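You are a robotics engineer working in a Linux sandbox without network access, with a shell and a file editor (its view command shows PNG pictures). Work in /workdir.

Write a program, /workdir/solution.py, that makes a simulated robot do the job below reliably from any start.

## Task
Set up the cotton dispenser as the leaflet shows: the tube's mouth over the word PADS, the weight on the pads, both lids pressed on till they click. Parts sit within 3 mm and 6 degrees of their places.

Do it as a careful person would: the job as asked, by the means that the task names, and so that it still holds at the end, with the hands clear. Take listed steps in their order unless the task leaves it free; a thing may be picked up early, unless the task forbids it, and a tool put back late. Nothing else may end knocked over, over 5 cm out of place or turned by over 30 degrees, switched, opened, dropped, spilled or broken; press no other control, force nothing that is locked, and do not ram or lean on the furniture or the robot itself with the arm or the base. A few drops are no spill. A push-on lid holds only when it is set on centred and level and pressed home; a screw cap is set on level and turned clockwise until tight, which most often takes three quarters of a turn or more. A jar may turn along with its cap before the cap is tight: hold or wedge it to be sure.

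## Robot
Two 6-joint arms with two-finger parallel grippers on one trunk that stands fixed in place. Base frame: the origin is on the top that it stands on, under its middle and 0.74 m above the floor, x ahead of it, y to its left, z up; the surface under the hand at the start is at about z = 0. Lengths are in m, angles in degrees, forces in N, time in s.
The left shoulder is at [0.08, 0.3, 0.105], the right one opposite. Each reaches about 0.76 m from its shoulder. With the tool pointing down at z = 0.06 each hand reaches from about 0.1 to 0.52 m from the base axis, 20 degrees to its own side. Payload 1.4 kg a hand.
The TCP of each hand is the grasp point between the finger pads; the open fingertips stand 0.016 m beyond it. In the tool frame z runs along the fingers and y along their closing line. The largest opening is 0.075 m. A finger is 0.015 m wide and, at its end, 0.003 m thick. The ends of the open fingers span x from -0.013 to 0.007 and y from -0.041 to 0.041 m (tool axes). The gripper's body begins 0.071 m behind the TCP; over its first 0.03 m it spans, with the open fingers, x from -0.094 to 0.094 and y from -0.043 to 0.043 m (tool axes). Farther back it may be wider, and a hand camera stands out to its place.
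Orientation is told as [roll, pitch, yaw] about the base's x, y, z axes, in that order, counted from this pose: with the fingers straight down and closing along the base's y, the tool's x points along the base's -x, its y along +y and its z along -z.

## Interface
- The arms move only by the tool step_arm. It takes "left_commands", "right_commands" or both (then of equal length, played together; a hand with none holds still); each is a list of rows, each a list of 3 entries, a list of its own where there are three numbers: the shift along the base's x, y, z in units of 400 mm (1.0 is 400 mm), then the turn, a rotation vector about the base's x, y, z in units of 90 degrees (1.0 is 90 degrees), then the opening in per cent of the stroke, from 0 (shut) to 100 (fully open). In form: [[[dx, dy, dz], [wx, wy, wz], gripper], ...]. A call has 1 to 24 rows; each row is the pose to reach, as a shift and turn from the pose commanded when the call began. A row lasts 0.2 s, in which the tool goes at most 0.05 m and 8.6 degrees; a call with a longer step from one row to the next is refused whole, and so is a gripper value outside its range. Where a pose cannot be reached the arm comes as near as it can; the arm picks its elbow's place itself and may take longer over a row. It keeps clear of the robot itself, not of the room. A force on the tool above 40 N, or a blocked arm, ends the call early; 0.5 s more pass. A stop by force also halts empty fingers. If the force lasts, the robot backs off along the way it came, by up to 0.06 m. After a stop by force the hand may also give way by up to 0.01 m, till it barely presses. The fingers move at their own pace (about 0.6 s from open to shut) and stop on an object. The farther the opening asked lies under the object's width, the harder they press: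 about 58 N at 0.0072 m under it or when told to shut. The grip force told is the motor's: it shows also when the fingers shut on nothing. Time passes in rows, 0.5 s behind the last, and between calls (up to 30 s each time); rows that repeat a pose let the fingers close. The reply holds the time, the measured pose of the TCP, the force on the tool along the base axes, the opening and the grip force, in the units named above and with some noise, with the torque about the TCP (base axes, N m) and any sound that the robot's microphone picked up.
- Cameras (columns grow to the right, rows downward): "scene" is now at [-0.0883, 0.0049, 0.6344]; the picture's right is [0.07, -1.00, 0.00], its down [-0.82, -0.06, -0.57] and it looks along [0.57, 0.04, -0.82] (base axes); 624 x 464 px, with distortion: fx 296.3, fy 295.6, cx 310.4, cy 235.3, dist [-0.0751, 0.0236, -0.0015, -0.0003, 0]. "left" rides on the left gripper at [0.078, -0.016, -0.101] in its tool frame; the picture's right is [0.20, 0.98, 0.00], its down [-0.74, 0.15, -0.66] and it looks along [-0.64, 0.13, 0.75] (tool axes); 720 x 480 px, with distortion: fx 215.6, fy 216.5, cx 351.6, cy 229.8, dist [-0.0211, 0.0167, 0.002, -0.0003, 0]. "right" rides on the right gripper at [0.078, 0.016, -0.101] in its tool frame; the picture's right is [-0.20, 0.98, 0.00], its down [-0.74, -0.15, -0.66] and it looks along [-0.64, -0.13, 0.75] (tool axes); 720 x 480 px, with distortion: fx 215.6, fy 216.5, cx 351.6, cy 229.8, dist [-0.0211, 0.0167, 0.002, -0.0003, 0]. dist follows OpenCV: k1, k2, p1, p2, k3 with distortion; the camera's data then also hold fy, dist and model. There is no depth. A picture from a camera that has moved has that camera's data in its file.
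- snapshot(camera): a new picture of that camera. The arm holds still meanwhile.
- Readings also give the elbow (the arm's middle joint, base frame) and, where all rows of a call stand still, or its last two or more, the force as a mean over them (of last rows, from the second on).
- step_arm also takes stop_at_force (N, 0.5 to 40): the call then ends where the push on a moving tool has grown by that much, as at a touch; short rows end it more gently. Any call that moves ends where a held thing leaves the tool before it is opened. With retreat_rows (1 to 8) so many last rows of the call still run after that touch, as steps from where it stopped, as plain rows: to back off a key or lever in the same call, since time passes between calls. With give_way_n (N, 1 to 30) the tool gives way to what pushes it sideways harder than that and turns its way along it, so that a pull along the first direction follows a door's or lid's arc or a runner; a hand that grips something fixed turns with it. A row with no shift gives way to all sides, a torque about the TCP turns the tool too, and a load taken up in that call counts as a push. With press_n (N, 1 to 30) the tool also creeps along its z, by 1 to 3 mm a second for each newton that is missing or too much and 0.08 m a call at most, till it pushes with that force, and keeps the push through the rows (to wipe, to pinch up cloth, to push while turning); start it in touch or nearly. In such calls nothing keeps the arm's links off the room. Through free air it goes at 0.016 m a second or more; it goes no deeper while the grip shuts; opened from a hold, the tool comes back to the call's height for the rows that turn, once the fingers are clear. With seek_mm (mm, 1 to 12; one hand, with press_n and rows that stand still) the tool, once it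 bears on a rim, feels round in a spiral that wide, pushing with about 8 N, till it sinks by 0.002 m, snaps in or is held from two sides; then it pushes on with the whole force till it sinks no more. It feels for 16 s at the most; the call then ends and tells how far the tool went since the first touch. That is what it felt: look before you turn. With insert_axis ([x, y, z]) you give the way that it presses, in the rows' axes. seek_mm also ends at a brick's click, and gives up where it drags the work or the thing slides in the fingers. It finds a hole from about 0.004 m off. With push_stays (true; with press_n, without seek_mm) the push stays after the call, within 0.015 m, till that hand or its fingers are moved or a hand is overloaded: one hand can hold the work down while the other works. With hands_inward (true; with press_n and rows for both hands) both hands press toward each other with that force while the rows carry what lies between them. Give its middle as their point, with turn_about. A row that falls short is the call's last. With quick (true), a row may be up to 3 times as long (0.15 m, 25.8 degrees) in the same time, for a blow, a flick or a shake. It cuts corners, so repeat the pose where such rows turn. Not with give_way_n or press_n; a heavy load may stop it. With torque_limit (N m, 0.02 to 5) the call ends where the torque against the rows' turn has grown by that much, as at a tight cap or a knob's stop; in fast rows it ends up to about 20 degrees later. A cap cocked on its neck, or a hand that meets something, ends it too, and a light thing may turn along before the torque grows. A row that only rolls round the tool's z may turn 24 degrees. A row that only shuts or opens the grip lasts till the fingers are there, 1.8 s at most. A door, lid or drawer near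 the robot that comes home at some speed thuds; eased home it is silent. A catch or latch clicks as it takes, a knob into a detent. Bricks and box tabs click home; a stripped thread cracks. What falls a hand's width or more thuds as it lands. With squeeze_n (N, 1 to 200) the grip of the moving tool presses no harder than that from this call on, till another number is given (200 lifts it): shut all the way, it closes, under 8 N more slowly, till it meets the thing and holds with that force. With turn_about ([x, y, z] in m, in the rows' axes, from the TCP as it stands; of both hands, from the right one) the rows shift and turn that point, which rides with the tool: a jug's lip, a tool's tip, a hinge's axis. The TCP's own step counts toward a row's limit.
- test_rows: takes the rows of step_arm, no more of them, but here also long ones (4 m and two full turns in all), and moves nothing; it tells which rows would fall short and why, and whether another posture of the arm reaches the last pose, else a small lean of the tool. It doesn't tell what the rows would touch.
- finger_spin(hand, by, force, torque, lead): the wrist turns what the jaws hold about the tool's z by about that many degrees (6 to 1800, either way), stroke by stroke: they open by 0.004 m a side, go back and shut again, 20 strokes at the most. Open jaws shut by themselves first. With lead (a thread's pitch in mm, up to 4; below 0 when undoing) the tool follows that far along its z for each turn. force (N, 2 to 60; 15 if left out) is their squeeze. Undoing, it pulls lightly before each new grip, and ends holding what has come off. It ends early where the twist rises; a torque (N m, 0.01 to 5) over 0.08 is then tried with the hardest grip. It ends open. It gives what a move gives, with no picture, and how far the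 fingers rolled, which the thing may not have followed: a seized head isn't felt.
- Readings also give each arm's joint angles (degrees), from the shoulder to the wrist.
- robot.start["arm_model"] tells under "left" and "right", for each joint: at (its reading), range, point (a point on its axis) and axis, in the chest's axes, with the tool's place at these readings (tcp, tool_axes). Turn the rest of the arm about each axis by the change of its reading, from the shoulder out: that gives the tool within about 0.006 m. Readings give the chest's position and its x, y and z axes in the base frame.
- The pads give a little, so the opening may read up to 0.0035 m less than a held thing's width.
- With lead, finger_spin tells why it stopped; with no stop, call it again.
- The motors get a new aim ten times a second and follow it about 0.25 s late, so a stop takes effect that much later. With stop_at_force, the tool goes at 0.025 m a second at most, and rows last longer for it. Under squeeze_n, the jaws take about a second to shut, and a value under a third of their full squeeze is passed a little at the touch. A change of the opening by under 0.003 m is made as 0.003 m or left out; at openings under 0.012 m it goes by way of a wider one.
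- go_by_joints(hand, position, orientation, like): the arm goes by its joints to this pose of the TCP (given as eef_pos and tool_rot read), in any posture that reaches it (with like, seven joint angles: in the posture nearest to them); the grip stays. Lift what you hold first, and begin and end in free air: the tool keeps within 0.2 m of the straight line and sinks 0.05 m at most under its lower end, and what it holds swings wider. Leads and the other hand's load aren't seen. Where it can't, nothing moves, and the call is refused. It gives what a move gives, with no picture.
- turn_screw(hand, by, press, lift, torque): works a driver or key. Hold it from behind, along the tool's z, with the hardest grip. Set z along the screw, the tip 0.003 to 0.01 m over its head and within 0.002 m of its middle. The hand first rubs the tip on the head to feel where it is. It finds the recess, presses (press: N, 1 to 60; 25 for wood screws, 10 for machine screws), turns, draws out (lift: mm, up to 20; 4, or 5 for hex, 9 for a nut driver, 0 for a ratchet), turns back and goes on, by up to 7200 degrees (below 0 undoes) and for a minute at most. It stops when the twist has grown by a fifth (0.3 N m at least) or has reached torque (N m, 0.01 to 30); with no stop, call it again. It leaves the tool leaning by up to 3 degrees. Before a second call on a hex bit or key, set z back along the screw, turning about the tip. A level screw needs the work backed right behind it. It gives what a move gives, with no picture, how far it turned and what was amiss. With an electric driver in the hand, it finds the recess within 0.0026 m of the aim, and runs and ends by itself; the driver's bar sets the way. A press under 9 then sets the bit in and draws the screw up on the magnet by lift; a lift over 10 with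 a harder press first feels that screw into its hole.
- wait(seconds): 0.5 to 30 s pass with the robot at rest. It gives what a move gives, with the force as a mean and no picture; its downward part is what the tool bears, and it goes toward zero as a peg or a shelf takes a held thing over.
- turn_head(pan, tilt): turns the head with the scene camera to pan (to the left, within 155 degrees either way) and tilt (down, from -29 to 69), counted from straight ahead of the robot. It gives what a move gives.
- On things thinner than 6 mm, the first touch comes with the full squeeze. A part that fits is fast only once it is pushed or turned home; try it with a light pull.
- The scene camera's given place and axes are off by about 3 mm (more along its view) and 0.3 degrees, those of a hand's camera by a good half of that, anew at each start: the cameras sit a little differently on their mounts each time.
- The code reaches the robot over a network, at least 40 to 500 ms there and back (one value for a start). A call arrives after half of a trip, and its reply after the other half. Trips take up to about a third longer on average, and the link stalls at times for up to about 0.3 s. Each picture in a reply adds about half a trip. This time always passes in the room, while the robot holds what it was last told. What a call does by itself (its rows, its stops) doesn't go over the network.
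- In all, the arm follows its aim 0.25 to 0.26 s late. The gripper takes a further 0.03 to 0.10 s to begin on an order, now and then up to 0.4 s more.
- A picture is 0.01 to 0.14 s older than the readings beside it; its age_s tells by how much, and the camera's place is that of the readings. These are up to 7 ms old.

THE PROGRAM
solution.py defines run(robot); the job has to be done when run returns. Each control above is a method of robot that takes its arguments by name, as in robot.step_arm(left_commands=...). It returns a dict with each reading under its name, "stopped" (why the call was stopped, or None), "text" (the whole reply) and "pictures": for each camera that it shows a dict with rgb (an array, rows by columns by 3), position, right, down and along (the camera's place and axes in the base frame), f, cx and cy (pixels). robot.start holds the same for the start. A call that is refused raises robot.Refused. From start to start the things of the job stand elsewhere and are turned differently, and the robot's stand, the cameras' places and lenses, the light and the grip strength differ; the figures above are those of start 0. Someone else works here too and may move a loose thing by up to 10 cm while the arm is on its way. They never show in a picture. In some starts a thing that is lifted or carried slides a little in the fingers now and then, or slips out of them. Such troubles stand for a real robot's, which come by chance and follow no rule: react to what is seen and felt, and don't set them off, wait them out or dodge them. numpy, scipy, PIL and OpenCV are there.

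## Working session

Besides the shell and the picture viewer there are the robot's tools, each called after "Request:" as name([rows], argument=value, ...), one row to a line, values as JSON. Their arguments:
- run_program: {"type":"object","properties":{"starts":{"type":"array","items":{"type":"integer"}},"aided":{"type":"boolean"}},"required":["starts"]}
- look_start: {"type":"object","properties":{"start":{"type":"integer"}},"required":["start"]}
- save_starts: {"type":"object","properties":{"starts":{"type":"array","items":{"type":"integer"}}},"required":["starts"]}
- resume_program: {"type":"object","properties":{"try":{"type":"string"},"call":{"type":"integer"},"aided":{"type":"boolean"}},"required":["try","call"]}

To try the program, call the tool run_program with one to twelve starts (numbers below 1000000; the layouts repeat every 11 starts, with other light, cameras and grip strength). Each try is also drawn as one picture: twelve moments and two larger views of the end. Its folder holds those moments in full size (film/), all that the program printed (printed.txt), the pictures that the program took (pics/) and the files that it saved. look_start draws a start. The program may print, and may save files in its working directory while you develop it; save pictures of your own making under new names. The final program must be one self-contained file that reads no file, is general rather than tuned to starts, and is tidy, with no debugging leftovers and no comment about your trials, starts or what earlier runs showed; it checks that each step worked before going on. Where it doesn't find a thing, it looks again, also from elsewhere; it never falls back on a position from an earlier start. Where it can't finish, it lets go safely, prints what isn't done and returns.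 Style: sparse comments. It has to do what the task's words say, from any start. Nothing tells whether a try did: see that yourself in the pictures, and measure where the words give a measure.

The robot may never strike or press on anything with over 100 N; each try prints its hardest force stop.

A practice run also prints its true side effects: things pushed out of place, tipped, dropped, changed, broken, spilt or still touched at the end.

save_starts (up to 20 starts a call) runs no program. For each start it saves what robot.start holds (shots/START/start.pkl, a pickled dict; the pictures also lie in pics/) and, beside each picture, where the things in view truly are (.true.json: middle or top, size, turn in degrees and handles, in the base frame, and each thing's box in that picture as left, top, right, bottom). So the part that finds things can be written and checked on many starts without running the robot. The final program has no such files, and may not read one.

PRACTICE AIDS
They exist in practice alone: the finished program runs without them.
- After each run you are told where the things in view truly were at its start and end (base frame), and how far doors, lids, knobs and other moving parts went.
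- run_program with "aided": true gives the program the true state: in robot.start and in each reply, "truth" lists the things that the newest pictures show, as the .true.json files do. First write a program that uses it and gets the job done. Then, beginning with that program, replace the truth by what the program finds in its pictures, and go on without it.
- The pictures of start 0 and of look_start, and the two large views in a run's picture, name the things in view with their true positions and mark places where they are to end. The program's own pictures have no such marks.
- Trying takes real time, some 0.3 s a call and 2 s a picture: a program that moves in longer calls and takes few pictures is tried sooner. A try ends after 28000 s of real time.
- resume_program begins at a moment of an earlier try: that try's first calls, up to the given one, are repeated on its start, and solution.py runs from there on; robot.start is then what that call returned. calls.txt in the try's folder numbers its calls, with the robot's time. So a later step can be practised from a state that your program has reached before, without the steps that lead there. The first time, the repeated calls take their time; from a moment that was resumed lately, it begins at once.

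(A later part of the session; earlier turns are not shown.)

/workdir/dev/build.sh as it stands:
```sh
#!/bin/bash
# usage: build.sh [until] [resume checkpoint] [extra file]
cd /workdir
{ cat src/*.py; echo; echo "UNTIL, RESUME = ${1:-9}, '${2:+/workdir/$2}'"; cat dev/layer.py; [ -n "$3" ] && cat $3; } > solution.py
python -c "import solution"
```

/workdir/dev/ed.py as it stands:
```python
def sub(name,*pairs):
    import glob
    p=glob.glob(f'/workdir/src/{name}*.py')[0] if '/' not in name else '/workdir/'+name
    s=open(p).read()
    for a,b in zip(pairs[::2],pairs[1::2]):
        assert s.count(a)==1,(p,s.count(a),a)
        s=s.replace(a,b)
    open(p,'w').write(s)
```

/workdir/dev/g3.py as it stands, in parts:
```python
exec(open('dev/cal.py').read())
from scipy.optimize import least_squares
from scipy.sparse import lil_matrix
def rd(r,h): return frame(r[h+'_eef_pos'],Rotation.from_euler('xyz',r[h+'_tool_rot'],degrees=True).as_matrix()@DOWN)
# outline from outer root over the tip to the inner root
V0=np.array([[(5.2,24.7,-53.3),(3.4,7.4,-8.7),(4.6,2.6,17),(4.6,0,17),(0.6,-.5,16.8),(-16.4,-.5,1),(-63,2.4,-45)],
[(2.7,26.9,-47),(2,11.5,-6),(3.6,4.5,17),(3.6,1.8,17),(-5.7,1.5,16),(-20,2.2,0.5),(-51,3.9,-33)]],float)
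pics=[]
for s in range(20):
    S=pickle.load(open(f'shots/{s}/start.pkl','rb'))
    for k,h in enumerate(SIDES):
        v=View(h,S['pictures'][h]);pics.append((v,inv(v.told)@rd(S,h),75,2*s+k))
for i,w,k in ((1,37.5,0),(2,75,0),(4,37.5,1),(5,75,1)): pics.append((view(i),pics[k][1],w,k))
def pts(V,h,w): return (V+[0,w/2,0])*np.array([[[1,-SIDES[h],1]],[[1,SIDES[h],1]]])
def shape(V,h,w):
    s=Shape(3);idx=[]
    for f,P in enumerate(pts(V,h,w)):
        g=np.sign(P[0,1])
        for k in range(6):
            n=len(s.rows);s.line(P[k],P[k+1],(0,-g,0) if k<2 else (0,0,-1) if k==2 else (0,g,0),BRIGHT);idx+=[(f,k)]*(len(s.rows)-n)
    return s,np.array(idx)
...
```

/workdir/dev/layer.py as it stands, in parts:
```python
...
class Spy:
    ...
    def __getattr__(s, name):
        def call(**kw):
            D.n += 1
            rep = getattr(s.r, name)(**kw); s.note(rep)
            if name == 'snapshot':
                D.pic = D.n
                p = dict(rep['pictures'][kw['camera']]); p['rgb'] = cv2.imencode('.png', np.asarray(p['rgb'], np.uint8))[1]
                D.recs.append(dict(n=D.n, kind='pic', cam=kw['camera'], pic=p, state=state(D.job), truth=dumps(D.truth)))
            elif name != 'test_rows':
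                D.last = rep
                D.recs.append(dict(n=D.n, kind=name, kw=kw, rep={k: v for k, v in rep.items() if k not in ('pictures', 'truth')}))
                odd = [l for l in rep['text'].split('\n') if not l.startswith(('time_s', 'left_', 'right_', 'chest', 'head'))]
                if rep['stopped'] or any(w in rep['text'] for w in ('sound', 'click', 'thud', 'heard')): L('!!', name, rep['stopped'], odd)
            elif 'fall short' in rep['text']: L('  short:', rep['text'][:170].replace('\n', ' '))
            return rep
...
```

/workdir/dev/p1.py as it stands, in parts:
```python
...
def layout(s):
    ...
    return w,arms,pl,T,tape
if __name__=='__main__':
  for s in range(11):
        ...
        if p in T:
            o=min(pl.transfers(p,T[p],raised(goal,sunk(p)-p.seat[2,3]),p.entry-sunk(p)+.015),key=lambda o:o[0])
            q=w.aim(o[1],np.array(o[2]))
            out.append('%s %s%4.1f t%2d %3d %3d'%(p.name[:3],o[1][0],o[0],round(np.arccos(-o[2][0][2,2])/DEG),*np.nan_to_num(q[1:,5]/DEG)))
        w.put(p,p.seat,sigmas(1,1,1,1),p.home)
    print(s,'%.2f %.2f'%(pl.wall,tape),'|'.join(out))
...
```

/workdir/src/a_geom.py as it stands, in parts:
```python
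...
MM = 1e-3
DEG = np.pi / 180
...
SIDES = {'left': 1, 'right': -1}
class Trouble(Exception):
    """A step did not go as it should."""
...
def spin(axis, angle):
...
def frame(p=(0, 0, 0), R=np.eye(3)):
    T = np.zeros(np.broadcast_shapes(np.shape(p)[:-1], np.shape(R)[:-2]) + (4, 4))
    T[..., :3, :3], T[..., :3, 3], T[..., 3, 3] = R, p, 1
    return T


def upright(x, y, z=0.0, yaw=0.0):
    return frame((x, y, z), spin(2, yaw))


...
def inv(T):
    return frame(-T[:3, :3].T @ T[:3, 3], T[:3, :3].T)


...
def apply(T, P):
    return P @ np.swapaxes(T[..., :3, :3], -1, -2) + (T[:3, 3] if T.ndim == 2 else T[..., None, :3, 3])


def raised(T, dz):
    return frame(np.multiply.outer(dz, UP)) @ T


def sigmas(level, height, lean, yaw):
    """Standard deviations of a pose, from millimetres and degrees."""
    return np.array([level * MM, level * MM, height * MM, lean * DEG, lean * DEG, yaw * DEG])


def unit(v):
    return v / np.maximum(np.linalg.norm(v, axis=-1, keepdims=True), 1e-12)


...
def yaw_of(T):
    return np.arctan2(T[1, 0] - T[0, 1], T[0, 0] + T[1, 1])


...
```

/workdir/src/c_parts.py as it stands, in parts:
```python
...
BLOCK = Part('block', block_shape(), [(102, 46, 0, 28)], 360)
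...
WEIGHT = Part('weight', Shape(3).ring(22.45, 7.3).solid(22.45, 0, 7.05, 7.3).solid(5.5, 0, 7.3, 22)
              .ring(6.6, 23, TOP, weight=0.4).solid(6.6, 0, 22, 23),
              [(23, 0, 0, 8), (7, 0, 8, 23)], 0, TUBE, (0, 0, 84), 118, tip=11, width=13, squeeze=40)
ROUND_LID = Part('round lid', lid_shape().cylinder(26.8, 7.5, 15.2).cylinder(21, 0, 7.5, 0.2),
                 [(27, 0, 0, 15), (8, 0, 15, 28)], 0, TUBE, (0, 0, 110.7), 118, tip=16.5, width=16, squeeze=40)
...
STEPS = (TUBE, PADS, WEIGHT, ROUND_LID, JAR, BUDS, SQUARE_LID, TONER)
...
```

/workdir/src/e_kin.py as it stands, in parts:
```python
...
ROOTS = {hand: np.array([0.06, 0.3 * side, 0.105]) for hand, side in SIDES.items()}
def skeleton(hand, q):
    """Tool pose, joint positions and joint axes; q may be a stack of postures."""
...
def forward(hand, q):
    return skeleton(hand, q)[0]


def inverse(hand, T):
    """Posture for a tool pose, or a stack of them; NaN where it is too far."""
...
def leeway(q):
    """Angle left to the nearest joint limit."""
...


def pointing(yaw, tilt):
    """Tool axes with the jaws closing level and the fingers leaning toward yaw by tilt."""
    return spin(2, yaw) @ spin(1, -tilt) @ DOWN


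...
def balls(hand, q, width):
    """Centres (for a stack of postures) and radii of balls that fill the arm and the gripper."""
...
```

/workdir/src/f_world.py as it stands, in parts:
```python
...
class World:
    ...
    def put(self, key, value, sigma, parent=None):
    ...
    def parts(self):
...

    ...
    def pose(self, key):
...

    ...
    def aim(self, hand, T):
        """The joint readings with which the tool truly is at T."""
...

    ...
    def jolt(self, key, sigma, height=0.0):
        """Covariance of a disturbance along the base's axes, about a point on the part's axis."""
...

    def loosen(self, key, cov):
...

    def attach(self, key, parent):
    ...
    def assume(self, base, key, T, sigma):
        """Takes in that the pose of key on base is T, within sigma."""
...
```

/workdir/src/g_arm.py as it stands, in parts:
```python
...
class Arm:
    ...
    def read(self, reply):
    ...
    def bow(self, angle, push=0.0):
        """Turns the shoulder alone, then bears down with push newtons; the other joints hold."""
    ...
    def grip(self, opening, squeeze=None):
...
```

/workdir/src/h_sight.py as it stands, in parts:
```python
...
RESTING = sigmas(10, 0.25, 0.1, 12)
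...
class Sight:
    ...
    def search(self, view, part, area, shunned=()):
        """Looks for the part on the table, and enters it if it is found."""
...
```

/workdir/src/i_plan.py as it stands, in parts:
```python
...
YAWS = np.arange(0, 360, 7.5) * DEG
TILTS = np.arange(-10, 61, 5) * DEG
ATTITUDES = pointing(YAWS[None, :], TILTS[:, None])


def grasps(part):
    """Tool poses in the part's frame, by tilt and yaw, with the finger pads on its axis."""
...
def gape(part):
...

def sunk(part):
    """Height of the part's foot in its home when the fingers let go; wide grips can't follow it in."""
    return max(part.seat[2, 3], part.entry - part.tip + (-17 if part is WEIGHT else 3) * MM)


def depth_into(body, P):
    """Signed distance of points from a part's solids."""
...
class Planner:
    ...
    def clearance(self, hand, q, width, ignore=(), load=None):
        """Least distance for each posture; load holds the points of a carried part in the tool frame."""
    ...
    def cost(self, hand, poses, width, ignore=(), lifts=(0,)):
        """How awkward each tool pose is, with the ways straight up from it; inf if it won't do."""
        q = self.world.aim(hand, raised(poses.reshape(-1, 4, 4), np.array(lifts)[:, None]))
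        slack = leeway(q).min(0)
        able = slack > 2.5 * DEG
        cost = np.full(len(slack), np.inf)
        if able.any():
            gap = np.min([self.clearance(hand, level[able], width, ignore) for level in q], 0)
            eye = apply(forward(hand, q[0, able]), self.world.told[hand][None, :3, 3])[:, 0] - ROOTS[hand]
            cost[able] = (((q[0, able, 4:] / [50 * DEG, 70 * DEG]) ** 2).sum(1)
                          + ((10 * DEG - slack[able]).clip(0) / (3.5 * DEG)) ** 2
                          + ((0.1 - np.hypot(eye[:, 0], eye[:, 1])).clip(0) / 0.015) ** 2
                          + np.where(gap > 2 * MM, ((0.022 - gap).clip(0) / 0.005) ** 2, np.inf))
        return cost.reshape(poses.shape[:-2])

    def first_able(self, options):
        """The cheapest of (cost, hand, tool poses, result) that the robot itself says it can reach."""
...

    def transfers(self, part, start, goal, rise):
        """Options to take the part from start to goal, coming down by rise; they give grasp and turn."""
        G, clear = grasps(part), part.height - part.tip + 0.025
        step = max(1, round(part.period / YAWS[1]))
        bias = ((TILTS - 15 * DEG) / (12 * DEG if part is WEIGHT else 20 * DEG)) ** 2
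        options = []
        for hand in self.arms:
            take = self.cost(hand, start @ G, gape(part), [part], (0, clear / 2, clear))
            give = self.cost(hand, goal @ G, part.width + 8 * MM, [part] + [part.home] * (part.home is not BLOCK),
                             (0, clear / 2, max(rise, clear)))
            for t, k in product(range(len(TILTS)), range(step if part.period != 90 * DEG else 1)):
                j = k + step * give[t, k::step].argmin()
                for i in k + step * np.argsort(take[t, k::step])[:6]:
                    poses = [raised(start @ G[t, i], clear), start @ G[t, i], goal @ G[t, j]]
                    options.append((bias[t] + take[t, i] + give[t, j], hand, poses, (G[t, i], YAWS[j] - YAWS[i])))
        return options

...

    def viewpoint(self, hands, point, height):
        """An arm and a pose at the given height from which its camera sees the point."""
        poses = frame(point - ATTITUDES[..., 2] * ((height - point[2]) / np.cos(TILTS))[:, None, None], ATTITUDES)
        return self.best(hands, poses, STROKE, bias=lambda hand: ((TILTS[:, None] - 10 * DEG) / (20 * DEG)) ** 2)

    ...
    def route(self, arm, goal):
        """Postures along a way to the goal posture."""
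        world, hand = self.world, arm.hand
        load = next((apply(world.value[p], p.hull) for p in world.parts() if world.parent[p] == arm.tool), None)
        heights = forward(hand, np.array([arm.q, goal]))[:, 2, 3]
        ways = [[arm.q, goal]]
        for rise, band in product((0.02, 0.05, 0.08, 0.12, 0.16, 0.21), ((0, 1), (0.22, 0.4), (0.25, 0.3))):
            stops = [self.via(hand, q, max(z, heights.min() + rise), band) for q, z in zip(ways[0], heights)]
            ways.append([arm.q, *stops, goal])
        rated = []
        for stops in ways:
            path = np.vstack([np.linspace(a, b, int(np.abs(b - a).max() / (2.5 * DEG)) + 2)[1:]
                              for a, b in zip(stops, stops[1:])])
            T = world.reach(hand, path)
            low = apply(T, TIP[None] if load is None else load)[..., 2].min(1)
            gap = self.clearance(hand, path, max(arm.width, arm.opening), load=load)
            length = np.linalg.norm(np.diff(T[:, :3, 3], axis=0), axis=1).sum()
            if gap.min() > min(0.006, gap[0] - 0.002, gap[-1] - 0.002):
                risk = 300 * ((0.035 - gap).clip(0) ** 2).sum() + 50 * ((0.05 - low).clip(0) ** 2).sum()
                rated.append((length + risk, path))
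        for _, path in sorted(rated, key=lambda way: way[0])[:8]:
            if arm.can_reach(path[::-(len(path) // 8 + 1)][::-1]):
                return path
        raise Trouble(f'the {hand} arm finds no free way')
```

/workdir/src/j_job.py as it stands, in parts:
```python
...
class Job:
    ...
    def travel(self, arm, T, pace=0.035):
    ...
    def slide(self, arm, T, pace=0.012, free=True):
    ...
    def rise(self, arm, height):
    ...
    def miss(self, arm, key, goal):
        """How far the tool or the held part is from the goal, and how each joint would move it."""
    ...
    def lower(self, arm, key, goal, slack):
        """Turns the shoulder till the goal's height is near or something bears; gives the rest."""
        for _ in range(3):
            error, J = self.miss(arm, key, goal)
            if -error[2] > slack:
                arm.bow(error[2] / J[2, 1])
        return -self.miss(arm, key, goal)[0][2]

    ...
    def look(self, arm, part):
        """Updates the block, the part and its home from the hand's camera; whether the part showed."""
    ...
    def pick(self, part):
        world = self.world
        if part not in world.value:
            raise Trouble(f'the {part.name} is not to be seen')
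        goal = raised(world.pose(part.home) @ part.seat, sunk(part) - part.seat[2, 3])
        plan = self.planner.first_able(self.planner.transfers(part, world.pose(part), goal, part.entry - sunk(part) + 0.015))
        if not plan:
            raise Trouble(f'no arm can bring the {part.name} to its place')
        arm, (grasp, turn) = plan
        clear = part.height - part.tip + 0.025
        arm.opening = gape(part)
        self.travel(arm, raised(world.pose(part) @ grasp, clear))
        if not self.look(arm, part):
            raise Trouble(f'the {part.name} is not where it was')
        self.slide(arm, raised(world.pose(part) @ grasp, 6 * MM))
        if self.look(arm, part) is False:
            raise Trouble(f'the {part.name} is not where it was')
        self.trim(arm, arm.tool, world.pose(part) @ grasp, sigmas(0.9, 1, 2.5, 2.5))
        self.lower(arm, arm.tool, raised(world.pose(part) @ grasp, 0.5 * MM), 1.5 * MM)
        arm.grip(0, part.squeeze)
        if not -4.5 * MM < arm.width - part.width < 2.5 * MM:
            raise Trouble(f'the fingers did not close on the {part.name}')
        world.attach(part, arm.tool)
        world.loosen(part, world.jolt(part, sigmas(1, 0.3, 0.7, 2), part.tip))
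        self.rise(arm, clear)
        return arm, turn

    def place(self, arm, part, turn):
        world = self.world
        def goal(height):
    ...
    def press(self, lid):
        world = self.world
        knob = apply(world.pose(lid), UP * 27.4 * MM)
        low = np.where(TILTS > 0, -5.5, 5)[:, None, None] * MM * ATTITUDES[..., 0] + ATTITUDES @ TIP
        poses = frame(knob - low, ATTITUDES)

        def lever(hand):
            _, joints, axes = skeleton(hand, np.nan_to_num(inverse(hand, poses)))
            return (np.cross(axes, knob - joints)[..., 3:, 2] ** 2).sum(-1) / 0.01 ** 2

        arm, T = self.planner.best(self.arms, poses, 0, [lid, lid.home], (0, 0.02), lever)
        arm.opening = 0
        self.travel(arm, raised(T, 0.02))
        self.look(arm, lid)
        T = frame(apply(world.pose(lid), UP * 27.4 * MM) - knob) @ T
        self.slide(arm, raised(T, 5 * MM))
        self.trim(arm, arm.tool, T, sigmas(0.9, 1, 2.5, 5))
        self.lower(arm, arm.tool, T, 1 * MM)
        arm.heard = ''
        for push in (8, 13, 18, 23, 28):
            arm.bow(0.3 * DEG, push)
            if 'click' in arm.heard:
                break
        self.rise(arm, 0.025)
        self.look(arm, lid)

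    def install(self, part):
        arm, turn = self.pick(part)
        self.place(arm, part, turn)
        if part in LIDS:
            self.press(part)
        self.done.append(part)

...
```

```bash
cd /workdir && cat > dev/b5.py <<'EOF'
exec(open('dev/base.py').read())
import re
from scipy.optimize import minimize
S=[]
for hh,q,t in pickle.load(open('runs/012_start0/tests.pkl','rb')):
    if 'its end' not in t:S.append((q*([1]*6 if hh=='left' else [-1,1,1,1,-1,-1]),75,'body' in t))
n0=len(S)
for (now,ask,b,z),yaw,tilt,rs,t in pickle.load(open('runs/014_start0/tests.pkl','rb')):
    if 'body' not in t: continue
    k=int(re.search(r'short: row (\d+)',t).group(1))-1
    for i in ((k-1,k) if k else (k,)):
        q=inverse('left',frame(ROOTS['left']*[1,1,0]+[rs[i]*np.cos(b*DEG),rs[i]*np.sin(b*DEG),z*MM],pointing((b+yaw)*DEG,tilt*DEG)))
        if leeway(q)>0:S.append((q,now,i==k))
Q=np.array([s[0] for s in S]);W=np.array([s[1] for s in S]);bad=np.array([s[2] for s in S])
T,Jn,_=skeleton('left',Q*[0,1,1,1,1,1]);o=ROOTS['left']*[1,1,0]
B=np.array([balls('left',(q*[0,1,1,1,1,1])[None],w*MM)[0][0] for q,w in zip(Q,W)])[:,:-12];R=balls('left',Q[:1],0)[1][:-12]/MM
B=(B-o)/MM
def box(P,x,y,z): 
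    d=np.array([P[...,0]-x,abs(P[...,1])-y,P[...,2]-z]);return np.linalg.norm(d.clip(0),axis=0)+np.minimum(d.max(0),0)
def gap(p,parts=False):
    C=(apply(T,np.array([p[:3]])*MM)-o)/MM
    P=np.concatenate([B,C],1);r=np.r_[R,p[3]]
    Pw=np.einsum('nij,nkj->nki',spin(2,Q[:,0]),P)+o/MM
    g=np.array([box(P,*p[4:7])-p[7],np.hypot(Pw[...,0],Pw[...,1])-p[8]])-r
    return g if parts else g.min((0,2))
def f(p): return np.logaddexp(0,np.where(bad,1,-1)*gap(p)/1.5).clip(0,4).sum()+((p-p0)**2).sum()/300
p0=np.array([84,-17,-109,29,35,20,115,25,45.]);p=p0
for it in range(2):p=minimize(f,p,method='Powell',options=dict(maxfev=1500)).x
g=gap(p);wrong=(g<0)!=bad
print(p,f(p),len(S),wrong.sum());print(np.sort(g[wrong]).round())
for i in np.where(wrong&(abs(g)>5))[0][:25]:print(i<n0,(Q[i]/DEG).round(),W[i],round(g[i]),(T[i,:3,3]-o)/MM)
EOF
python dev/b5.py
```

```text
[ 84.7  -20.04 -92.28  15.     3.54 -10.52 101.45  63.7   40.49] 647.7272248332714 1940 271
[-6. -6. -5. -5. -4. -4. -4. -4. -4. -4. -4. -3. -3. -3. -3. -3. -3. -3. -3. -3. -3. -3. -3. -3. -3. -3. -3. -3. -2. -2. -2. -2. -2. -2. -2. -2. -2. -2. -2. -2. -2. -2.
 -2. -2. -2. -2. -2. -2. -2. -2. -2. -2. -2. -2. -2. -2. -2. -2. -2. -2. -2. -2. -2. -2. -2. -2. -2. -2. -2. -2. -1. -1. -1. -1. -1. -1. -1. -1. -1. -1. -1. -1. -1. -1.
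 -1. -1. -1. -1. -1. -1. -1. -1. -1. -1. -1. -1. -1. -1. -1. -1. -1. -0. -0. -0. -0. -0. -0. -0. -0. -0. -0. -0. -0. -0. -0. -0. -0. -0. -0.  0.  0.  0.  0.  0.  0.  0.
  0.  0.  0.  0.  0.  0.  0.  0.  0.  0.  0.  0.  0.  0.  0.  0.  0.  1.  1.  1.  1.  1.  1.  1.  1.  1.  1.  1.  1.  1.  1.  1.  1.  1.  1.  1.  1.  1.  1.  1.  1.  1.
  1.  1.  1.  1.  1.  1.  1.  1.  2.  2.  2.  2.  2.  2.  2.  2.  2.  2.  2.  2.  2.  2.  2.  2.  2.  2.  2.  3.  3.  3.  3.  3.  3.  3.  3.  3.  3.  3.  3.  3.  4.  4.
  4.  4.  4.  4.  4.  4.  4.  4.  4.  4.  5.  5.  5.  5.  5.  5.  5.  5.  6.  6.  7.  7.  7.  7.  8.  8.  8.  8.  8.  8.  8.  8.  8.  8.  8.  9.  9.  9.  9. 10. 10. 11.
 12. 13. 13. 13. 15. 16. 16. 16. 17. 20. 20. 21. 22. 23. 25. 30. 31. 32. 39.]
True [-60. -22.  48. -17.  -3.  17.] 75 7 [ 88.9  -21.38  65.  ]
True [-43. -26.  42.  -8.   1.  -7.] 75 10 [ 76.76   8.34 100.  ]
True [ -75.  -13.   47.  -29.  -17. -108.] 75 25 [188.54  -7.9   30.  ]
True [-57. -17.  53. -32.  -5.  54.] 75 23 [135.32 -50.7   30.  ]
True [-60. -33.  59. -32. -21. -73.] 75 8 [137.1  -20.48  30.  ]
True [-72. -24.  54. -27.   9. 110.] 75 16 [157.97 -15.99  30.  ]
True [-107.  -34.   46.  -12.    8.  -94.] 75 9 [129.41  67.75 100.  ]
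True [-78. -29.  49. -16.  22. 100.] 75 9 [133.64  22.58  65.  ]
True [-85. -16.  52. -36.   6. -97.] 75 30 [190.29  60.58  30.  ]
True [ 74. -23.  56. -31.  -3.  77.] 75 20 [141.37 -50.43  30.  ]
True [-58. -32.  51. -19. -26. -89.] 75 7 [132.88 -34.05  65.  ]
True [-69. -20.  46. -20.   4. -29.] 75 17 [109.33  32.67  65.  ]
True [-94. -17.  53. -27.  35. 105.] 75 32 [151.72  59.74  30.  ]
True [-65. -20.  53. -33.   0. -38.] 75 13 [132.49  27.2   30.  ]
True [-56. -26.  57. -30.  -1.  67.] 75 5 [125.67 -42.62  30.  ]
True [ 64. -44.  56. -26. -29. -64.] 75 8 [124.34 -46.24  65.  ]
True [-105.  -23.   57.  -33.    8.  -85.] 75 22 [146.74  66.2   30.  ]
True [ 51. -44.  63. -34.  14.  42.] 75 8 [119.19  10.91  30.  ]
True [-61. -27.  55. -27. -18. -95.] 75 13 [142.44  -9.91  30.  ]
True [-55. -26.  55. -27. -22. -96.] 75 13 [142.34 -20.45  30.  ]
True [-76. -39.  66. -59.  21.  30.] 75 39 [192.16  39.92  30.  ]
True [-30. -45.  69. -62.  11.  14.] 75 12 [193.58  22.05  30.  ]
True [-28. -25.  56. -49.   3.   8.] 75 7 [182.74   1.53  30.  ]
False [ -0. -40.  61. -34.   7.  29.] 75 8 [116.     0.27  30.  ]
False [-12. -25.  56. -31.  -0. -33.] 30 -6 [113.49  24.    30.  ]
```

```bash
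cd /workdir && python - <<'EOF'
s=open('dev/b5.py').read()
i=s.index('def gap(');j=s.index('g=gap(p);')
s=s[:i]+'''
from scipy.optimize import least_squares
Rz=spin(2,Q[:,0]);el=(Jn[:,2]-o)/MM;sh=(Jn[:,1]-o)/MM;u=unit(el-sh)[:,None]
def gap(p,parts=False):
    F=np.array([[p[14],p[15],p[16]]])+W[:,None,None]/2*[0,1,0];F=np.concatenate([F,F*[1,-1,1],F*[0,1,1]+[p[18],0,0],F*[0,-1,1]+[p[18],0,0]],1)
    F2=np.array([[0,2,14]])+W[:,None,None]/2*[0,1,0];F=np.concatenate([F,F2,F2*[1,-1,1]],1)
    F=(np.einsum('nij,nkj->nki',T[:,:3,:3],F*MM)+T[:,None,:3,3]-o)/MM
    C=(apply(T,np.array([p[:3],p[19:22]])*MM)-o)/MM
    P=np.concatenate([F,C],1);r=np.r_[[p[17]]*4,2,2,p[3],p[22]]
    Pw=np.einsum('nij,nkj->nki',Rz,P)
    d=P-sh[:,None];d=d-u*(d*u).sum(-1,keepdims=True).clip(0,264)
    g=np.array([np.sqrt((P[...,0]-p[4])**2+P[...,1]**2+(P[...,2]-p[5]).clip(0)**2)-p[6],np.hypot(Pw[...,0]+60,Pw[...,1]+300)-p[7],box(Pw,*p[8:11])-p[11],np.linalg.norm(d,axis=-1)-p[12]])-r
    return g if parts else -np.log(np.exp(-g.clip(-90,200)/SM).sum((0,2)))*SM
def res(p): return np.r_[np.logaddexp(0,np.where(bad,1,-1)*gap(p)/1.),(p-p0)/10]
p0=np.array([84,-17,-100,29, 5,100,50, 55, 35,100,10,25, 40,0, 0,15,-50,20,-80, 40,-10,-100,25.]);p=p0
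for SM in (4,1.5,.5):p=least_squares(res,p,loss='soft_l1',max_nfev=40).x
f=lambda p:0
G=gap(p,True);print(np.bincount(G.min(2).argmin(0)[bad]),np.bincount(G.min(0).argmin(1)[bad]))
'''+s[j:]
s=s.replace("print(np.sort(g[wrong]).round())","print(np.percentile(g[wrong],[0,5,25,75,95,100]))").replace("[:25]","[:8]")
open('dev/b5.py','w').write(s)
EOF
python dev/b5.py
```

```text
[175   4  76 504] [191 149  48  49  29  42 218  33]
[  85.75  -20.64 -127.16    8.92    1.72  119.65   63.39   46.59    6.44   83.37   42.93   41.61   52.59   -0.     -6.89    9.67  -65.77   12.9   -60.08   61.11  -10.82
 -130.14    5.75] 0 1940 182
[-12.17  -3.16  -1.07   1.07   3.1   25.58]
True [-79.   3.   7.  -6.  35.  96.] 75 -12 [274.53  58.44 150.  ]
True [ -75.  -13.   47.  -29.  -17. -108.] 75 26 [188.54  -7.9   30.  ]
True [-107.  -34.   46.  -12.    8.  -94.] 75 8 [129.41  67.75 100.  ]
True [-85. -16.  52. -36.   6. -97.] 75 15 [190.29  60.58  30.  ]
True [-88.  12.  24. -36.   3. -87.] 75 10 [304.85  51.56  30.  ]
False [-51. -54.  58. -23.  16.  38.] 55 -7 [102.06  19.98  66.  ]
False [-65. -58.  60. -24.  28.  49.] 55 -6 [105.41  48.41  66.  ]
```

```bash
cd /workdir && cat >> src/e_kin.py <<'EOF'
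def elbow_room(hand, q, width):
    """Distance left, for a stack of postures, till the robot holds the hand off its own body."""
    y, side = width / MM / 2, SIDES[hand]
    spots = np.array([(x, s * (y + out), z, r) for s in (-1, 1)
                      for x, out, z, r in ((-7, 10, -66, 13), (-60, 10, -66, 13), (0, 2, 14, 2))]
                     + [(86, -21 * side, -127, 9), (61, -11 * side, -130, 6)]) * MM
    T, joints, _ = skeleton(hand, q)
    P = apply(T, spots[:, :3])
    foot, out, upper = P - ROOTS[hand] * [1, 1, 0], P - joints[:, [1]], unit(joints[:, [2]] - joints[:, [1]])
    offsets = [np.maximum(np.abs(foot) - [0, 0, 0.12], 0), np.maximum(np.abs(foot) - [0.007, 0.085, 0.043], 0),
               out - upper * (out * upper).sum(-1, keepdims=True).clip(0), P * [1, 1, 0]]
    gaps = np.linalg.norm(offsets, axis=-1) - np.reshape([0.065, 0.042, 0.053, 0.06], (4, 1, 1))
    return (gaps - spots[:, 3]).min((0, 2))


EOF
python - <<'EOF'
exec(open('/workdir/dev/ed.py').read())
s=open('/workdir/src/i_plan.py').read()
i=s.index("            eye = apply(forward(hand, q[0, able])");j=s.index("    def transfers")
s=s[:i]+'''            room = np.min([elbow_room(hand, level[able], width) for level in q], 0)
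            cost[able] = (((q[0, able, 4:] / [50 * DEG, 70 * DEG]) ** 2).sum(1)
                          + ((10 * DEG - slack[able]).clip(0) / (3.5 * DEG)) ** 2
                          + np.where(room > 2 * MM, ((0.016 - room).clip(0) / 0.004) ** 2, np.inf)
                          + np.where(gap > 2 * MM, ((0.022 - gap).clip(0) / 0.005) ** 2, np.inf))
        return cost.reshape(poses.shape[:-2])

'''+s[j:]
i=s.index("    def transfers");j=s.index("    def viewpoint")
s=s[:i]+'''    def transfer(self, part, start, goal, rise):
        """The best way to take the part from start to goal, coming down by rise."""
        G, clear = grasps(part), part.height - part.tip + 0.025
        step = max(1, round(part.period / YAWS[1]))
        bias = ((TILTS - 15 * DEG) / (12 * DEG if part is WEIGHT else 20 * DEG)) ** 2
        options = []
        for hand, arm in self.arms.items():
            take = self.cost(hand, start @ G, gape(part), [part], (0, clear / 2, clear))
            give = self.cost(hand, goal @ G, part.width + 8 * MM, [part] + [part.home] * (part.home is not BLOCK),
                             (0, clear / 2, max(rise, clear)))
            for t, k in product(range(len(TILTS)), range(step if part.period != 90 * DEG else 1)):
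                i, j = (k + step * cost[t, k::step].argmin() for cost in (take, give))
                options.append(Transfer(bias[t] + take[t, i] + give[t, j], arm, G[t, i], YAWS[j] - YAWS[i]))
        return min(options, key=lambda option: option.cost)

    def best(self, hands, poses, width, ignore=(), lifts=(0,), bias=lambda hand: 0):
        """The handiest arm and pose among the tool poses."""
        costs = np.array([(self.cost(hand, poses, width, ignore, lifts) + bias(hand)).ravel() for hand in hands])
        h, i = np.unravel_index(costs.argmin(), costs.shape)
        if np.isinf(costs[h, i]):
            raise Trouble('no arm reaches the place')
        return self.arms[list(hands)[h]], poses.reshape(-1, 4, 4)[i]

'''+s[j:]
s=s.replace("""TILTS[:, None])

""","""TILTS[:, None])
Transfer = namedtuple('Transfer', 'cost arm grasp turn')

""",1)
s=s.replace("""            gap = self.clearance(hand, path, max(arm.width, arm.opening), load=load)
""","""            gap = np.minimum(self.clearance(hand, path, arm.width, load=load), elbow_room(hand, path, arm.width) + 0.002)
""")
s=s.replace("(-17 if","(-15 if")
open('/workdir/src/i_plan.py','w').write(s)
sub('j_',"""        plan = self.planner.first_able(self.planner.transfers(part, world.pose(part), goal, part.entry - sunk(part) + 0.015))
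        if not plan:
""","""        cost, arm, grasp, turn = self.planner.transfer(part, world.pose(part), goal, part.entry - sunk(part) + 0.015)
        if np.isinf(cost):
""","""        arm, (grasp, turn) = plan
""","","arm.opening = gape(part)","arm.grip(gape(part))","arm.opening = 0","arm.grip(0)",
"""        for _ in range(3):
            error, J = self.miss(arm, key, goal)
            if -error[2] > slack:
                arm.bow(error[2] / J[2, 1])
""","""        for extra in (0, 0.3 * DEG, 0.6 * DEG):
            error, J = self.miss(arm, key, goal)
            if -error[2] > slack:
                arm.bow(error[2] / J[2, 1] + extra)
""")
sub('dev/layer.py',"""('time_s', 'left_', 'right_', 'chest', 'head'))]
                if rep['stopped'] or any(w in rep['text'] for w in ('sound', 'click', 'thud', 'heard')):""","""('time_s', 'left_', 'right_', 'chest', 'head', 'left joints', 'right joints')) and l.strip()]
                if rep['stopped'] or odd:""")
sub('dev/p1.py',"""            o=min(pl.transfers(p,T[p],raised(goal,sunk(p)-p.seat[2,3]),p.entry-sunk(p)+.015),key=lambda o:o[0])
            q=w.aim(o[1],np.array(o[2]))
            out.append('%s %s%4.1f t%2d %3d %3d'%(p.name[:3],o[1][0],o[0],round(np.arccos(-o[2][0][2,2])/DEG),*np.nan_to_num(q[1:,5]/DEG)))
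""","""            o=pl.transfer(p,T[p],raised(goal,sunk(p)-p.seat[2,3]),p.entry-sunk(p)+.015);h=o.arm.hand
            q=w.aim(h,np.array([T[p]@o.grasp,goal@upright(0,0,0,o.turn)@o.grasp]))
            out.append('%s %s%4.1f t%2d %3d r%3d'%(p.name[:3],h[0],o.cost,round(np.arcsin(-o.grasp[2,0])/DEG),np.nan_to_num(q[0,5]/DEG),np.nan_to_num(elbow_room(h,q,gape(p))[0]/MM)))
""")
EOF
python dev/p1.py; dev/build.sh 9 runs/011_start0/ck_116.pkl; sed -n '114,118p' runs/011_start0/calls.txt
```

```text
0 0.49 -0.31 tub l 0.7 t15  38 r135|pad l 0.1 t20  16 r 16|wei l 0.4 t15  25 r 19|rou r 3.8 t50   5 r160|jar r 0.7 t30 -16 r211|bud r 0.6 t30   0 r139|squ l 0.5 t20 -15 r127|ton r 3.4 t30  60 r210
1 0.49 -0.30 tub l 0.1 t15  10 r116|pad l 0.1 t20   1 r170|wei l 0.3 t15  14 r 21|rou l 0.1 t20  15 r 17|jar r 0.5 t25 -14 r182|bud r 0.6 t30  -3 r 68|squ l 1.2 t25 -42 r168|ton r 2.6 t25  48 r185
2 0.49 -0.32 tub l 0.0 t15   5 r 56|pad l 0.2 t20 -26 r 43|wei l 0.5 t15  33 r 20|rou l 0.3 t15  34 r 23|jar r 3.2 t40   2 r130|bud r 1.5 t35  -1 r 55|squ l 0.8 t15 -30 r 96|ton r 1.4 t25  43 r178
3 0.60 -0.21 tub l 0.2 t15  21 r146|pad l 0.8 t20  56 r232|wei l 0.7 t10  30 r 17|jar r 4.7 t45  77 r184|bud l 0.8 t20   1 r101|squ l 0.7 t15 -26 r137|ton r 1.5 t30  54 r207
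4 0.49 -0.31 tub l 0.0 t15  -1 r117|pad l 0.2 t20 -20 r 90|wei l 0.4 t15  23 r 25|rou l 0.1 t15  16 r 27|jar r 5.1 t50  22 r134|bud l 0.2 t20   0 r130|squ l 0.8 t15 -13 r 73|ton r 1.6 t25  29 r155
5 0.50 -0.31 tub l 0.1 t15   9 r106|pad l 0.1 t20  -2 r 19|wei r 4.5 t40  -2 r103|jar r 0.6 t25 -26 r143|bud r 0.6 t30  -1 r 82|squ l 0.7 t15 -12 r 49|ton r 2.1 t20  66 r199
6 0.48 -0.31 tub l 0.1 t15  16 r125|pad l 2.4 t35  69 r159|wei l 0.5 t15  34 r 17|rou l 0.2 t20  19 r 16|jar r 0.9 t30 -15 r152|bud r 0.6 t30   0 r131|squ l 0.6 t15   9 r136|ton r 2.6 t25  53 r189
7 0.64 -0.16 tub l 0.0 t15   8 r141|pad l 0.3 t25   0 r184|wei l 8.4 t10  29 r  4|rou l 0.1 t20   0 r 28|jar r 3.0 t45 -37 r151|bud l 3.4 t40   1 r 43|squ l 0.5 t15  -1 r 15|ton r 1.2 t35  21 r125
8 0.49 -0.31 tub l 0.3 t15 -23 r100|pad l 0.1 t20 -17 r 79|wei l 0.3 t15   9 r 16|rou r 1.6 t40   2 r132|jar r 2.6 t35 -32 r240|bud r 1.1 t30   3 r 34|squ l 0.8 t25   7 r176|ton r 1.4 t25  48 r185
9 0.50 -0.31 tub l 0.0 t15  -1 r135|pad l 0.3 t20 -31 r 54|wei l 0.3 t15  19 r 21|rou r 1.6 t40   7 r139|jar r 2.4 t35  41 r191|bud l 1.1 t30   0 r 99|squ l 1.2 t15 -35 r176|ton r 1.4 t25  53 r188
10 0.54 -0.27 tub l 0.0 t15 -11 r119|pad l 0.1 t20   0 r144|wei l 0.5 t15  31 r 22|rou l 0.0 t15   8 r 16|jar r 1.0 t20  56 r164|bud l 2.0 t30   0 r 71|squ l 0.8 t15  17 r 54|ton r 1.7 t25  65 r169
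0.8646674156188965
114 243.9 s step_arm
115 246.6 s step_arm
116 246.9 s snapshot
117 247.8 s test_rows
118 248.1 s test_rows
```

```bash
cd /workdir && cat > dev/p2.py <<'EOF'
exec(open('dev/p1.py').read().split("if __name__")[0])
for s,P in ((0,ROUND_LID),(9,ROUND_LID),(5,WEIGHT),(7,WEIGHT)):
    w,arms,pl,T,tape=layout(s)
    for p in STEPS:
        goal=w.pose(p.home)@p.seat
        if p is P:
            G=grasps(p);clear=p.height-p.tip+.025;goal=raised(goal,sunk(p)-p.seat[2,3]);rise=p.entry-sunk(p)+.015
            take=pl.cost('left',T[p]@G,gape(p),[p],(0,clear/2,clear));give=pl.cost('left',goal@G,p.width+.008,[p,p.home],(0,max(rise,clear)))
            for t in range(1,7):
                q=w.aim('left',T[p]@G[t]);room=np.nan_to_num(elbow_room('left',q,gape(p)))*(leeway(q)>0);i=room.argmax();j=give[t].argmin()
                print(s,p.name,round(TILTS[t]/DEG),'take %.1f give %.1f room %.0f'%(take[t].min(),give[t].min(),room[i]/MM),(q[i]/DEG).round(),(w.aim('left',raised(T[p]@G[t,i],clear))/DEG).round(),(w.aim('left',raised(goal@G[t,j],max(rise,clear)))/DEG).round())
        w.put(p,p.seat,sigmas(1,1,1,1),p.home)
EOF
python dev/p2.py
```

```text
0 round lid -5 take 0.1 give inf room 20 [ 37. -20.  53. -29.  -2.  21.] [ 37. -22.  46. -19.  -2.  21.] [-32.  19. -23.   4.   5. -89.]
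0 round lid 0 take 0.1 give inf room 15 [ 35. -26.  56. -30.  -0.  24.] [ 35. -28.  48. -20.  -0.  24.] [-29.  20. -25.   5.  -0. -92.]
0 round lid 5 take 2.2 give inf room 10 [ 32. -32.  58. -30.   2.  26.] [ 32. -33.  50. -21.   2.  26.] [-27.  20. -26.   6.  -5. -94.]
0 round lid 10 take 8.5 give inf room 4 [ 29. -38.  60. -31.   5.  29.] [ 29. -38.  52. -22.   5.  29.] [-24.  21. -28.   8. -10. -97.]
0 round lid 15 take inf give 0.2 room -0 [ 24. -34.  58. -16.  12. 125.] [ 24. -35.  50.  -7.  12. 125.] [-22.  15. -20. -11.  -0.  -1.]
0 round lid 20 take inf give 0.0 room -0 [  34.  -31.   57.  -16.  -18. -120.] [  34.  -33.   49.   -7.  -18. -120.] [-22.  10. -12. -18.  -0.  -1.]
9 round lid -5 take 0.3 give inf room 14 [ 19. -22.  55. -28.  -2.  24.] [ 19. -25.  48. -18.  -2.  24.] [-30.  30. -39.  12.   4. -51.]
9 round lid 0 take 2.7 give inf room 10 [ 15. -27.  56. -29.  -0.  22.] [ 15. -29.  49. -20.  -0.  22.] [-28.  26. -34.   8.  -0. -53.]
9 round lid 5 take 8.9 give inf room 4 [ 12. -33.  58. -30.   2.  24.] [ 12. -35.  51. -20.   2.  24.] [-26.  23. -30.   4.  -4. -54.]
9 round lid 10 take inf give inf room -0 [ 12. -40.  60. -15.   8. 123.] [ 12. -40.  52.  -7.   8. 123.] [-24.  20. -26.   1.  -8. -56.]
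9 round lid 15 take inf give 0.1 room -0 [  4. -36.  59. -15.  13. 123.] [  4. -37.  51.  -6.  13. 123.] [-23.  14. -18. -11.   0.   2.]
9 round lid 20 take inf give 0.0 room -0 [ -3. -32.  58. -14.  17. 124.] [ -3. -34.  50.  -5.  17. 124.] [-23.   9. -11. -18.   1.   2.]
5 weight -5 take 0.1 give 5.7 room 19 [  1. -20.  55. -30.  -2.  23.] [  1. -23.  48. -20.  -2.  23.] [ -32.    1.    3.   -6.    5. -110.]
5 weight 0 take 0.6 give inf room 14 [ -1. -26.  57. -31.  -0.  25.] [ -1. -28.  50. -21.  -0.  25.] [-29.  11.  -8.  -2.  -0. -68.]
5 weight 5 take 4.8 give 3.1 room 8 [ -4. -32.  59. -31.   2.  28.] [ -4. -34.  51. -22.   2.  28.] [-21.  13. -12.  -6.  -0.  -1.]
5 weight 10 take inf give 0.3 room 2 [ -8. -38.  61. -31.   5.  31.] [ -8. -39.  53. -22.   5.  31.] [-21.   8.  -6. -12.  -0.  -1.]
5 weight 15 take inf give 0.2 room -0 [-13. -35.  60. -17.  13. 120.] [-13. -36.  52.  -8.  13. 120.] [-21.   3.  -0. -17.  -0.  -1.]
5 weight 20 take inf give 0.2 room -0 [-20. -32.  59. -17.  17. 121.] [-20. -33.  51.  -7.  17. 121.] [-21.  -2.   5. -23.  -0.  -1.]
7 weight -5 take 5.5 give inf room 11 [ 29. -22.  56. -30.   3. -38.] [ 29. -25.  49. -20.   3. -38.] [ -7. -14.  17.  -3.   5. -91.]
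7 weight 0 take 5.0 give inf room 10 [ 32. -27.  58. -31.  -0. -42.] [ 32. -29.  50. -21.  -0. -42.] [ -3. -14.  16.  -2.  -0. -95.]
7 weight 5 take 7.9 give 2.2 room 5 [ 37. -32.  59. -31.  -4. -46.] [ 37. -34.  51. -21.  -4. -46.] [ 9. -7. 10. -7. -0. -2.]
7 weight 10 take 7.8 give 0.4 room 5 [ 51. -36.  60. -33.   5.  29.] [ 51. -37.  52. -24.   5.  29.] [  9. -12.  13. -11.  -0.  -2.]
7 weight 15 take 11.2 give 0.2 room 3 [ 47. -42.  62. -33.   8.  33.] [ 47. -42.  54. -24.   8.  33.] [  9. -17.  17. -15.  -1.  -2.]
7 weight 20 take 13.5 give 0.2 room 4 [  57.  -33.   59.  -21.  -19. -105.] [  57.  -35.   51.  -12.  -19. -105.] [  9. -22.  20. -19.  -1.  -2.]
```

```bash
cd /workdir && python - <<'EOF'
exec(open('/workdir/dev/ed.py').read())
sub('i_',"'cost arm grasp turn')","'cost arm grasp turn spot')",
"""    def transfer(self, part, start, goal, rise):
        \"\"\"The best way to take the part from start to goal, coming down by rise.\"\"\"
        G, clear = grasps(part), part.height - part.tip + 0.025
""","""    def transfer(self, part, start, spot=None):
        \"\"\"The best way to take the part, in one grasp, from start to a spot on the table or else home.\"\"\"
        G, clear = grasps(part), hover(part)
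        goal, rise, ignore = spot, clear, [part]
        if spot is None:
            goal = self.world.pose(part.home) @ upright(*part.seat[:2, 3], sunk(part))
            rise = max(clear, part.entry - sunk(part) + 0.015)
            ignore += [part.home] * (part.home is not BLOCK)
""",
"""part.width + 8 * MM, [part] + [part.home] * (part.home is not BLOCK),
                             (0, clear / 2, max(rise, clear)))""","part.width + 8 * MM, ignore, (0, clear / 2, rise))",
"YAWS[j] - YAWS[i]))","YAWS[j] - YAWS[i], spot))",
"""    def best(self""","""    def free_spots(self, part):
        world = self.world
        P = np.array(list(product(np.arange(0.2, 0.46, 0.04), np.arange(self.tape + 0.06, self.wall - 0.1, 0.04), [0.01])))
        room = np.min([depth_into(other.body, apply(inv(world.pose(other)), P))
                       for other in world.parts() if other is not part], 0)
        return P[room > part.radius + 0.04, :2]

    def next_move(self, part):
        \"\"\"The transfer home, or one to a spot from which that is handier.\"\"\"
        start = self.world.pose(part)
        best = self.transfer(part, start)
        least = best.cost - REGRASP
        for xy, yaw in product(self.free_spots(part), np.arange(0, max(part.period, 0.02) - 0.01, max(part.period / 4, 0.8))):
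            spot, detour = upright(*xy, 0, yaw), 3 * np.linalg.norm(xy - start[:2, 3])
            if detour + 0.3 < least:
                first = self.transfer(part, start, spot)
                total = detour + first.cost + (self.transfer(part, spot).cost if first.cost < least else 0)
                if total < least:
                    best, least = first, total
        return best

    def best(self""",
"""def sunk(part):""","""def hover(part):
    \"\"\"How far above its grasp the hand is clear of the part.\"\"\"
    return part.height - part.tip + 0.025


def sunk(part):""",
"Transfer = named","REGRASP = 3.0\nTransfer = named",
"""                          + ((10 * DEG - slack""","""                          + (q[0, able, 1].clip(0) / (55 * DEG)) ** 4
                          + ((10 * DEG - slack""")
sub('j_',"""        goal = raised(world.pose(part.home) @ part.seat, sunk(part) - part.seat[2, 3])
        cost, arm, grasp, turn = self.planner.transfer(part, world.pose(part), goal, part.entry - sunk(part) + 0.015)
""","""        cost, arm, grasp, turn, spot = self.planner.next_move(part)
""","        clear = part.height - part.tip + 0.025\n","        clear = hover(part)\n",
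"""        return arm, turn

""","""        return arm, turn, spot

    def set_down(self, arm, part, spot):
        world = self.world
        self.travel(arm, raised(spot, 0.025) @ inv(world.value[part]), 0.025)
        self.look(arm, part)
        self.slide(arm, raised(spot, 4 * MM) @ inv(world.value[part]))
        self.lower(arm, part, spot, 0.5 * MM)
        arm.grip(gape(part))
        world.attach(part, None)
        world.loosen(part, world.jolt(part, sigmas(1.5, 3, 3, 2)))
        world.assume(None, part, upright(*world.pose(part)[:2, 3], 0, yaw_of(world.pose(part))), RESTING)
        self.rise(arm, hover(part))

""",
"""        arm, turn = self.pick(part)
""","""        arm, turn, spot = self.pick(part)
        while spot is not None:
            self.set_down(arm, part, spot @ upright(0, 0, 0, turn))
            arm, turn, spot = self.pick(part)
""")
sub('dev/p1.py',"pl.transfer(p,T[p],raised(goal,sunk(p)-p.seat[2,3]),p.entry-sunk(p)+.015)","pl.next_move(p)","p.name[:3],h[0]","p.name[:3] if o.spot is None else p.name[:3].upper(),h[0]")
EOF
python dev/p1.py; dev/build.sh 9 runs/011_start0/ck_116.pkl
```

```text
0 0.49 -0.31 tub l 0.7 t15  38 r135|pad l 0.1 t20  16 r 16|wei l 0.4 t15  25 r 19|ROU l 0.7 t 0  23 r 15|jar r 0.9 t30 -16 r211|bud r 0.7 t30   0 r139|squ l 1.1 t25 -15 r124|ton r 3.5 t30  60 r210
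1 0.49 -0.30 tub l 0.1 t15  10 r116|pad l 0.1 t20   1 r170|wei l 0.3 t15  14 r 21|rou l 0.1 t20  15 r 17|jar r 0.9 t25 -14 r182|bud r 0.8 t30  -3 r 68|squ l 2.2 t30 -42 r190|ton r 2.9 t25  48 r185
2 0.49 -0.32 tub l 0.0 t15   5 r 56|pad l 0.2 t20 -26 r 43|wei l 0.5 t15  33 r 20|rou l 0.3 t15  34 r 23|jar r 3.5 t40   2 r130|bud r 1.5 t35  -1 r 55|squ l 0.9 t15 -30 r 96|ton r 1.5 t25  43 r178
3 0.60 -0.21 tub l 0.2 t15  21 r146|pad l 0.9 t20  56 r232|wei l 0.7 t10  30 r 17|jar r 5.1 t45  77 r184|bud l 1.0 t20   1 r101|squ l 0.7 t15 -26 r137|ton r 1.9 t30  54 r207
4 0.49 -0.31 tub l 0.0 t15  -1 r117|pad l 0.2 t20 -20 r 90|wei l 0.4 t15  23 r 25|rou l 0.1 t15  16 r 27|JAR r 0.1 t15  23 r137|bud l 0.6 t25   0 r125|squ l 1.0 t20 -14 r 73|ton r 1.9 t25  29 r155
5 0.50 -0.31 tub l 0.1 t15   9 r106|pad l 0.1 t20  -2 r 19|wei r 5.3 t40  -2 r103|jar r 1.0 t25 -26 r143|bud r 0.7 t30  -1 r 82|squ l 0.7 t15 -12 r 49|ton r 2.2 t25  68 r207
6 0.48 -0.31 tub l 0.1 t15  16 r125|pad l 2.4 t35  69 r159|wei l 0.5 t15  34 r 17|rou l 0.2 t20  19 r 16|jar r 1.2 t30 -15 r152|bud r 0.8 t30   0 r131|squ l 1.1 t25   9 r122|ton r 2.8 t25  53 r189
7 0.64 -0.16 tub l 0.0 t15   8 r141|pad l 0.3 t25   0 r184|wei l 8.4 t10  29 r  4|rou l 0.1 t20   0 r 28|jar r 3.4 t45 -37 r151|bud l 3.4 t40   1 r 43|squ l 0.5 t15  -1 r 15|ton r 1.5 t35  21 r125
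8 0.49 -0.31 tub l 0.3 t15 -23 r100|pad l 0.1 t20 -17 r 79|wei l 0.3 t15   9 r 16|rou r 2.7 t40   2 r132|jar r 2.9 t35 -32 r240|bud r 1.2 t30   3 r 34|squ r 1.1 t25  13 r 82|ton r 1.5 t25  48 r185
9 0.50 -0.31 tub l 0.0 t15  -1 r135|pad l 0.3 t20 -31 r 54|wei l 0.3 t15  19 r 21|rou r 3.0 t40   7 r139|jar r 2.8 t35  41 r191|bud l 1.6 t30   0 r 99|squ l 1.4 t20 -35 r175|ton r 1.5 t25  53 r188
10 0.54 -0.27 tub l 0.0 t15 -11 r119|pad l 0.1 t20   0 r144|wei l 0.5 t15  31 r 22|rou l 0.0 t15   8 r 16|jar r 1.2 t20  56 r164|bud l 2.4 t35  -7 r 79|squ r 1.0 t25 -15 r 20|ton r 1.7 t25  65 r169
0.8839647769927979
```

Request:
resume_program(try="runs/011_start0", call=116, aided=true)

```text
start 0: the program ran to its end; ended at 683 s after 217 calls; force stops 0; side effects: cd square lid is still touched; picture: runs/015_start0/film.png
truly, at the start (base frame, m): dispenser block middle [0.355, 0.114, 0.014], turned -121.0 degrees; pad tube middle [0.324, 0.285, 0.059], turned -24.0 degrees; cotton pad stack middle [0.234, 0.347, 0.033], turned -112.0 degrees; steel weight middle [0.168, 0.183, 0.012], turned -74.0 degrees; square bud jar middle [0.499, -0.148, 0.044], turned -88.0 degrees; cotton bud sheaf middle [0.426, -0.297, 0.037], turned -82.0 degrees; toner bottle middle [0.511, -0.257, 0.053], turned -64.0 degrees; round bamboo lid middle [0.158, 0.347, 0.014], turned -84.0 degrees; square bamboo lid middle [0.207, -0.197, 0.014], turned -89.0 degrees; wipe drawer middle [0.445, -0.372, 0.015], turned -89.0 degrees; wipe drawer middle [0.29, -0.37, 0.015], turned -92.0 degrees; wipe drawer middle [0.285, -0.46, 0.015], turned -88.0 degrees; dispenser leaflet middle [0.595, 0.116, 0.133], turned -93.0 degrees; green unit frame middle [0.388, -0.555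, 0.059], turned -90.0 degrees; drawer unit leaflet middle [0.599, -0.645, 0.133], turned -90.0 degrees
truly, at the end (base frame, m): dispenser block middle [0.355, 0.114, 0.014], turned -121.0 degrees; pad tube middle [0.386, 0.166, 0.073], turned -122.0 degrees; cotton pad stack middle [0.387, 0.165, 0.065], turned -174.0 degrees; steel weight middle [0.385, 0.166, 0.109], turned -84.0 degrees; square bud jar middle [0.351, 0.109, 0.058], turned -30.0 degrees; cotton bud sheaf middle [0.349, 0.108, 0.056], turned -29.0 degrees; toner bottle middle [0.511, -0.257, 0.053], turned -64.0 degrees; round bamboo lid middle [0.386, 0.166, 0.139], turned -167.0 degrees; square bamboo lid middle [0.355, 0.111, 0.128], turned -31.0 degrees; dispenser leaflet middle [0.595, 0.116, 0.133], turned -93.0 degrees
Not done: the right arm has no straight way to its goal
```

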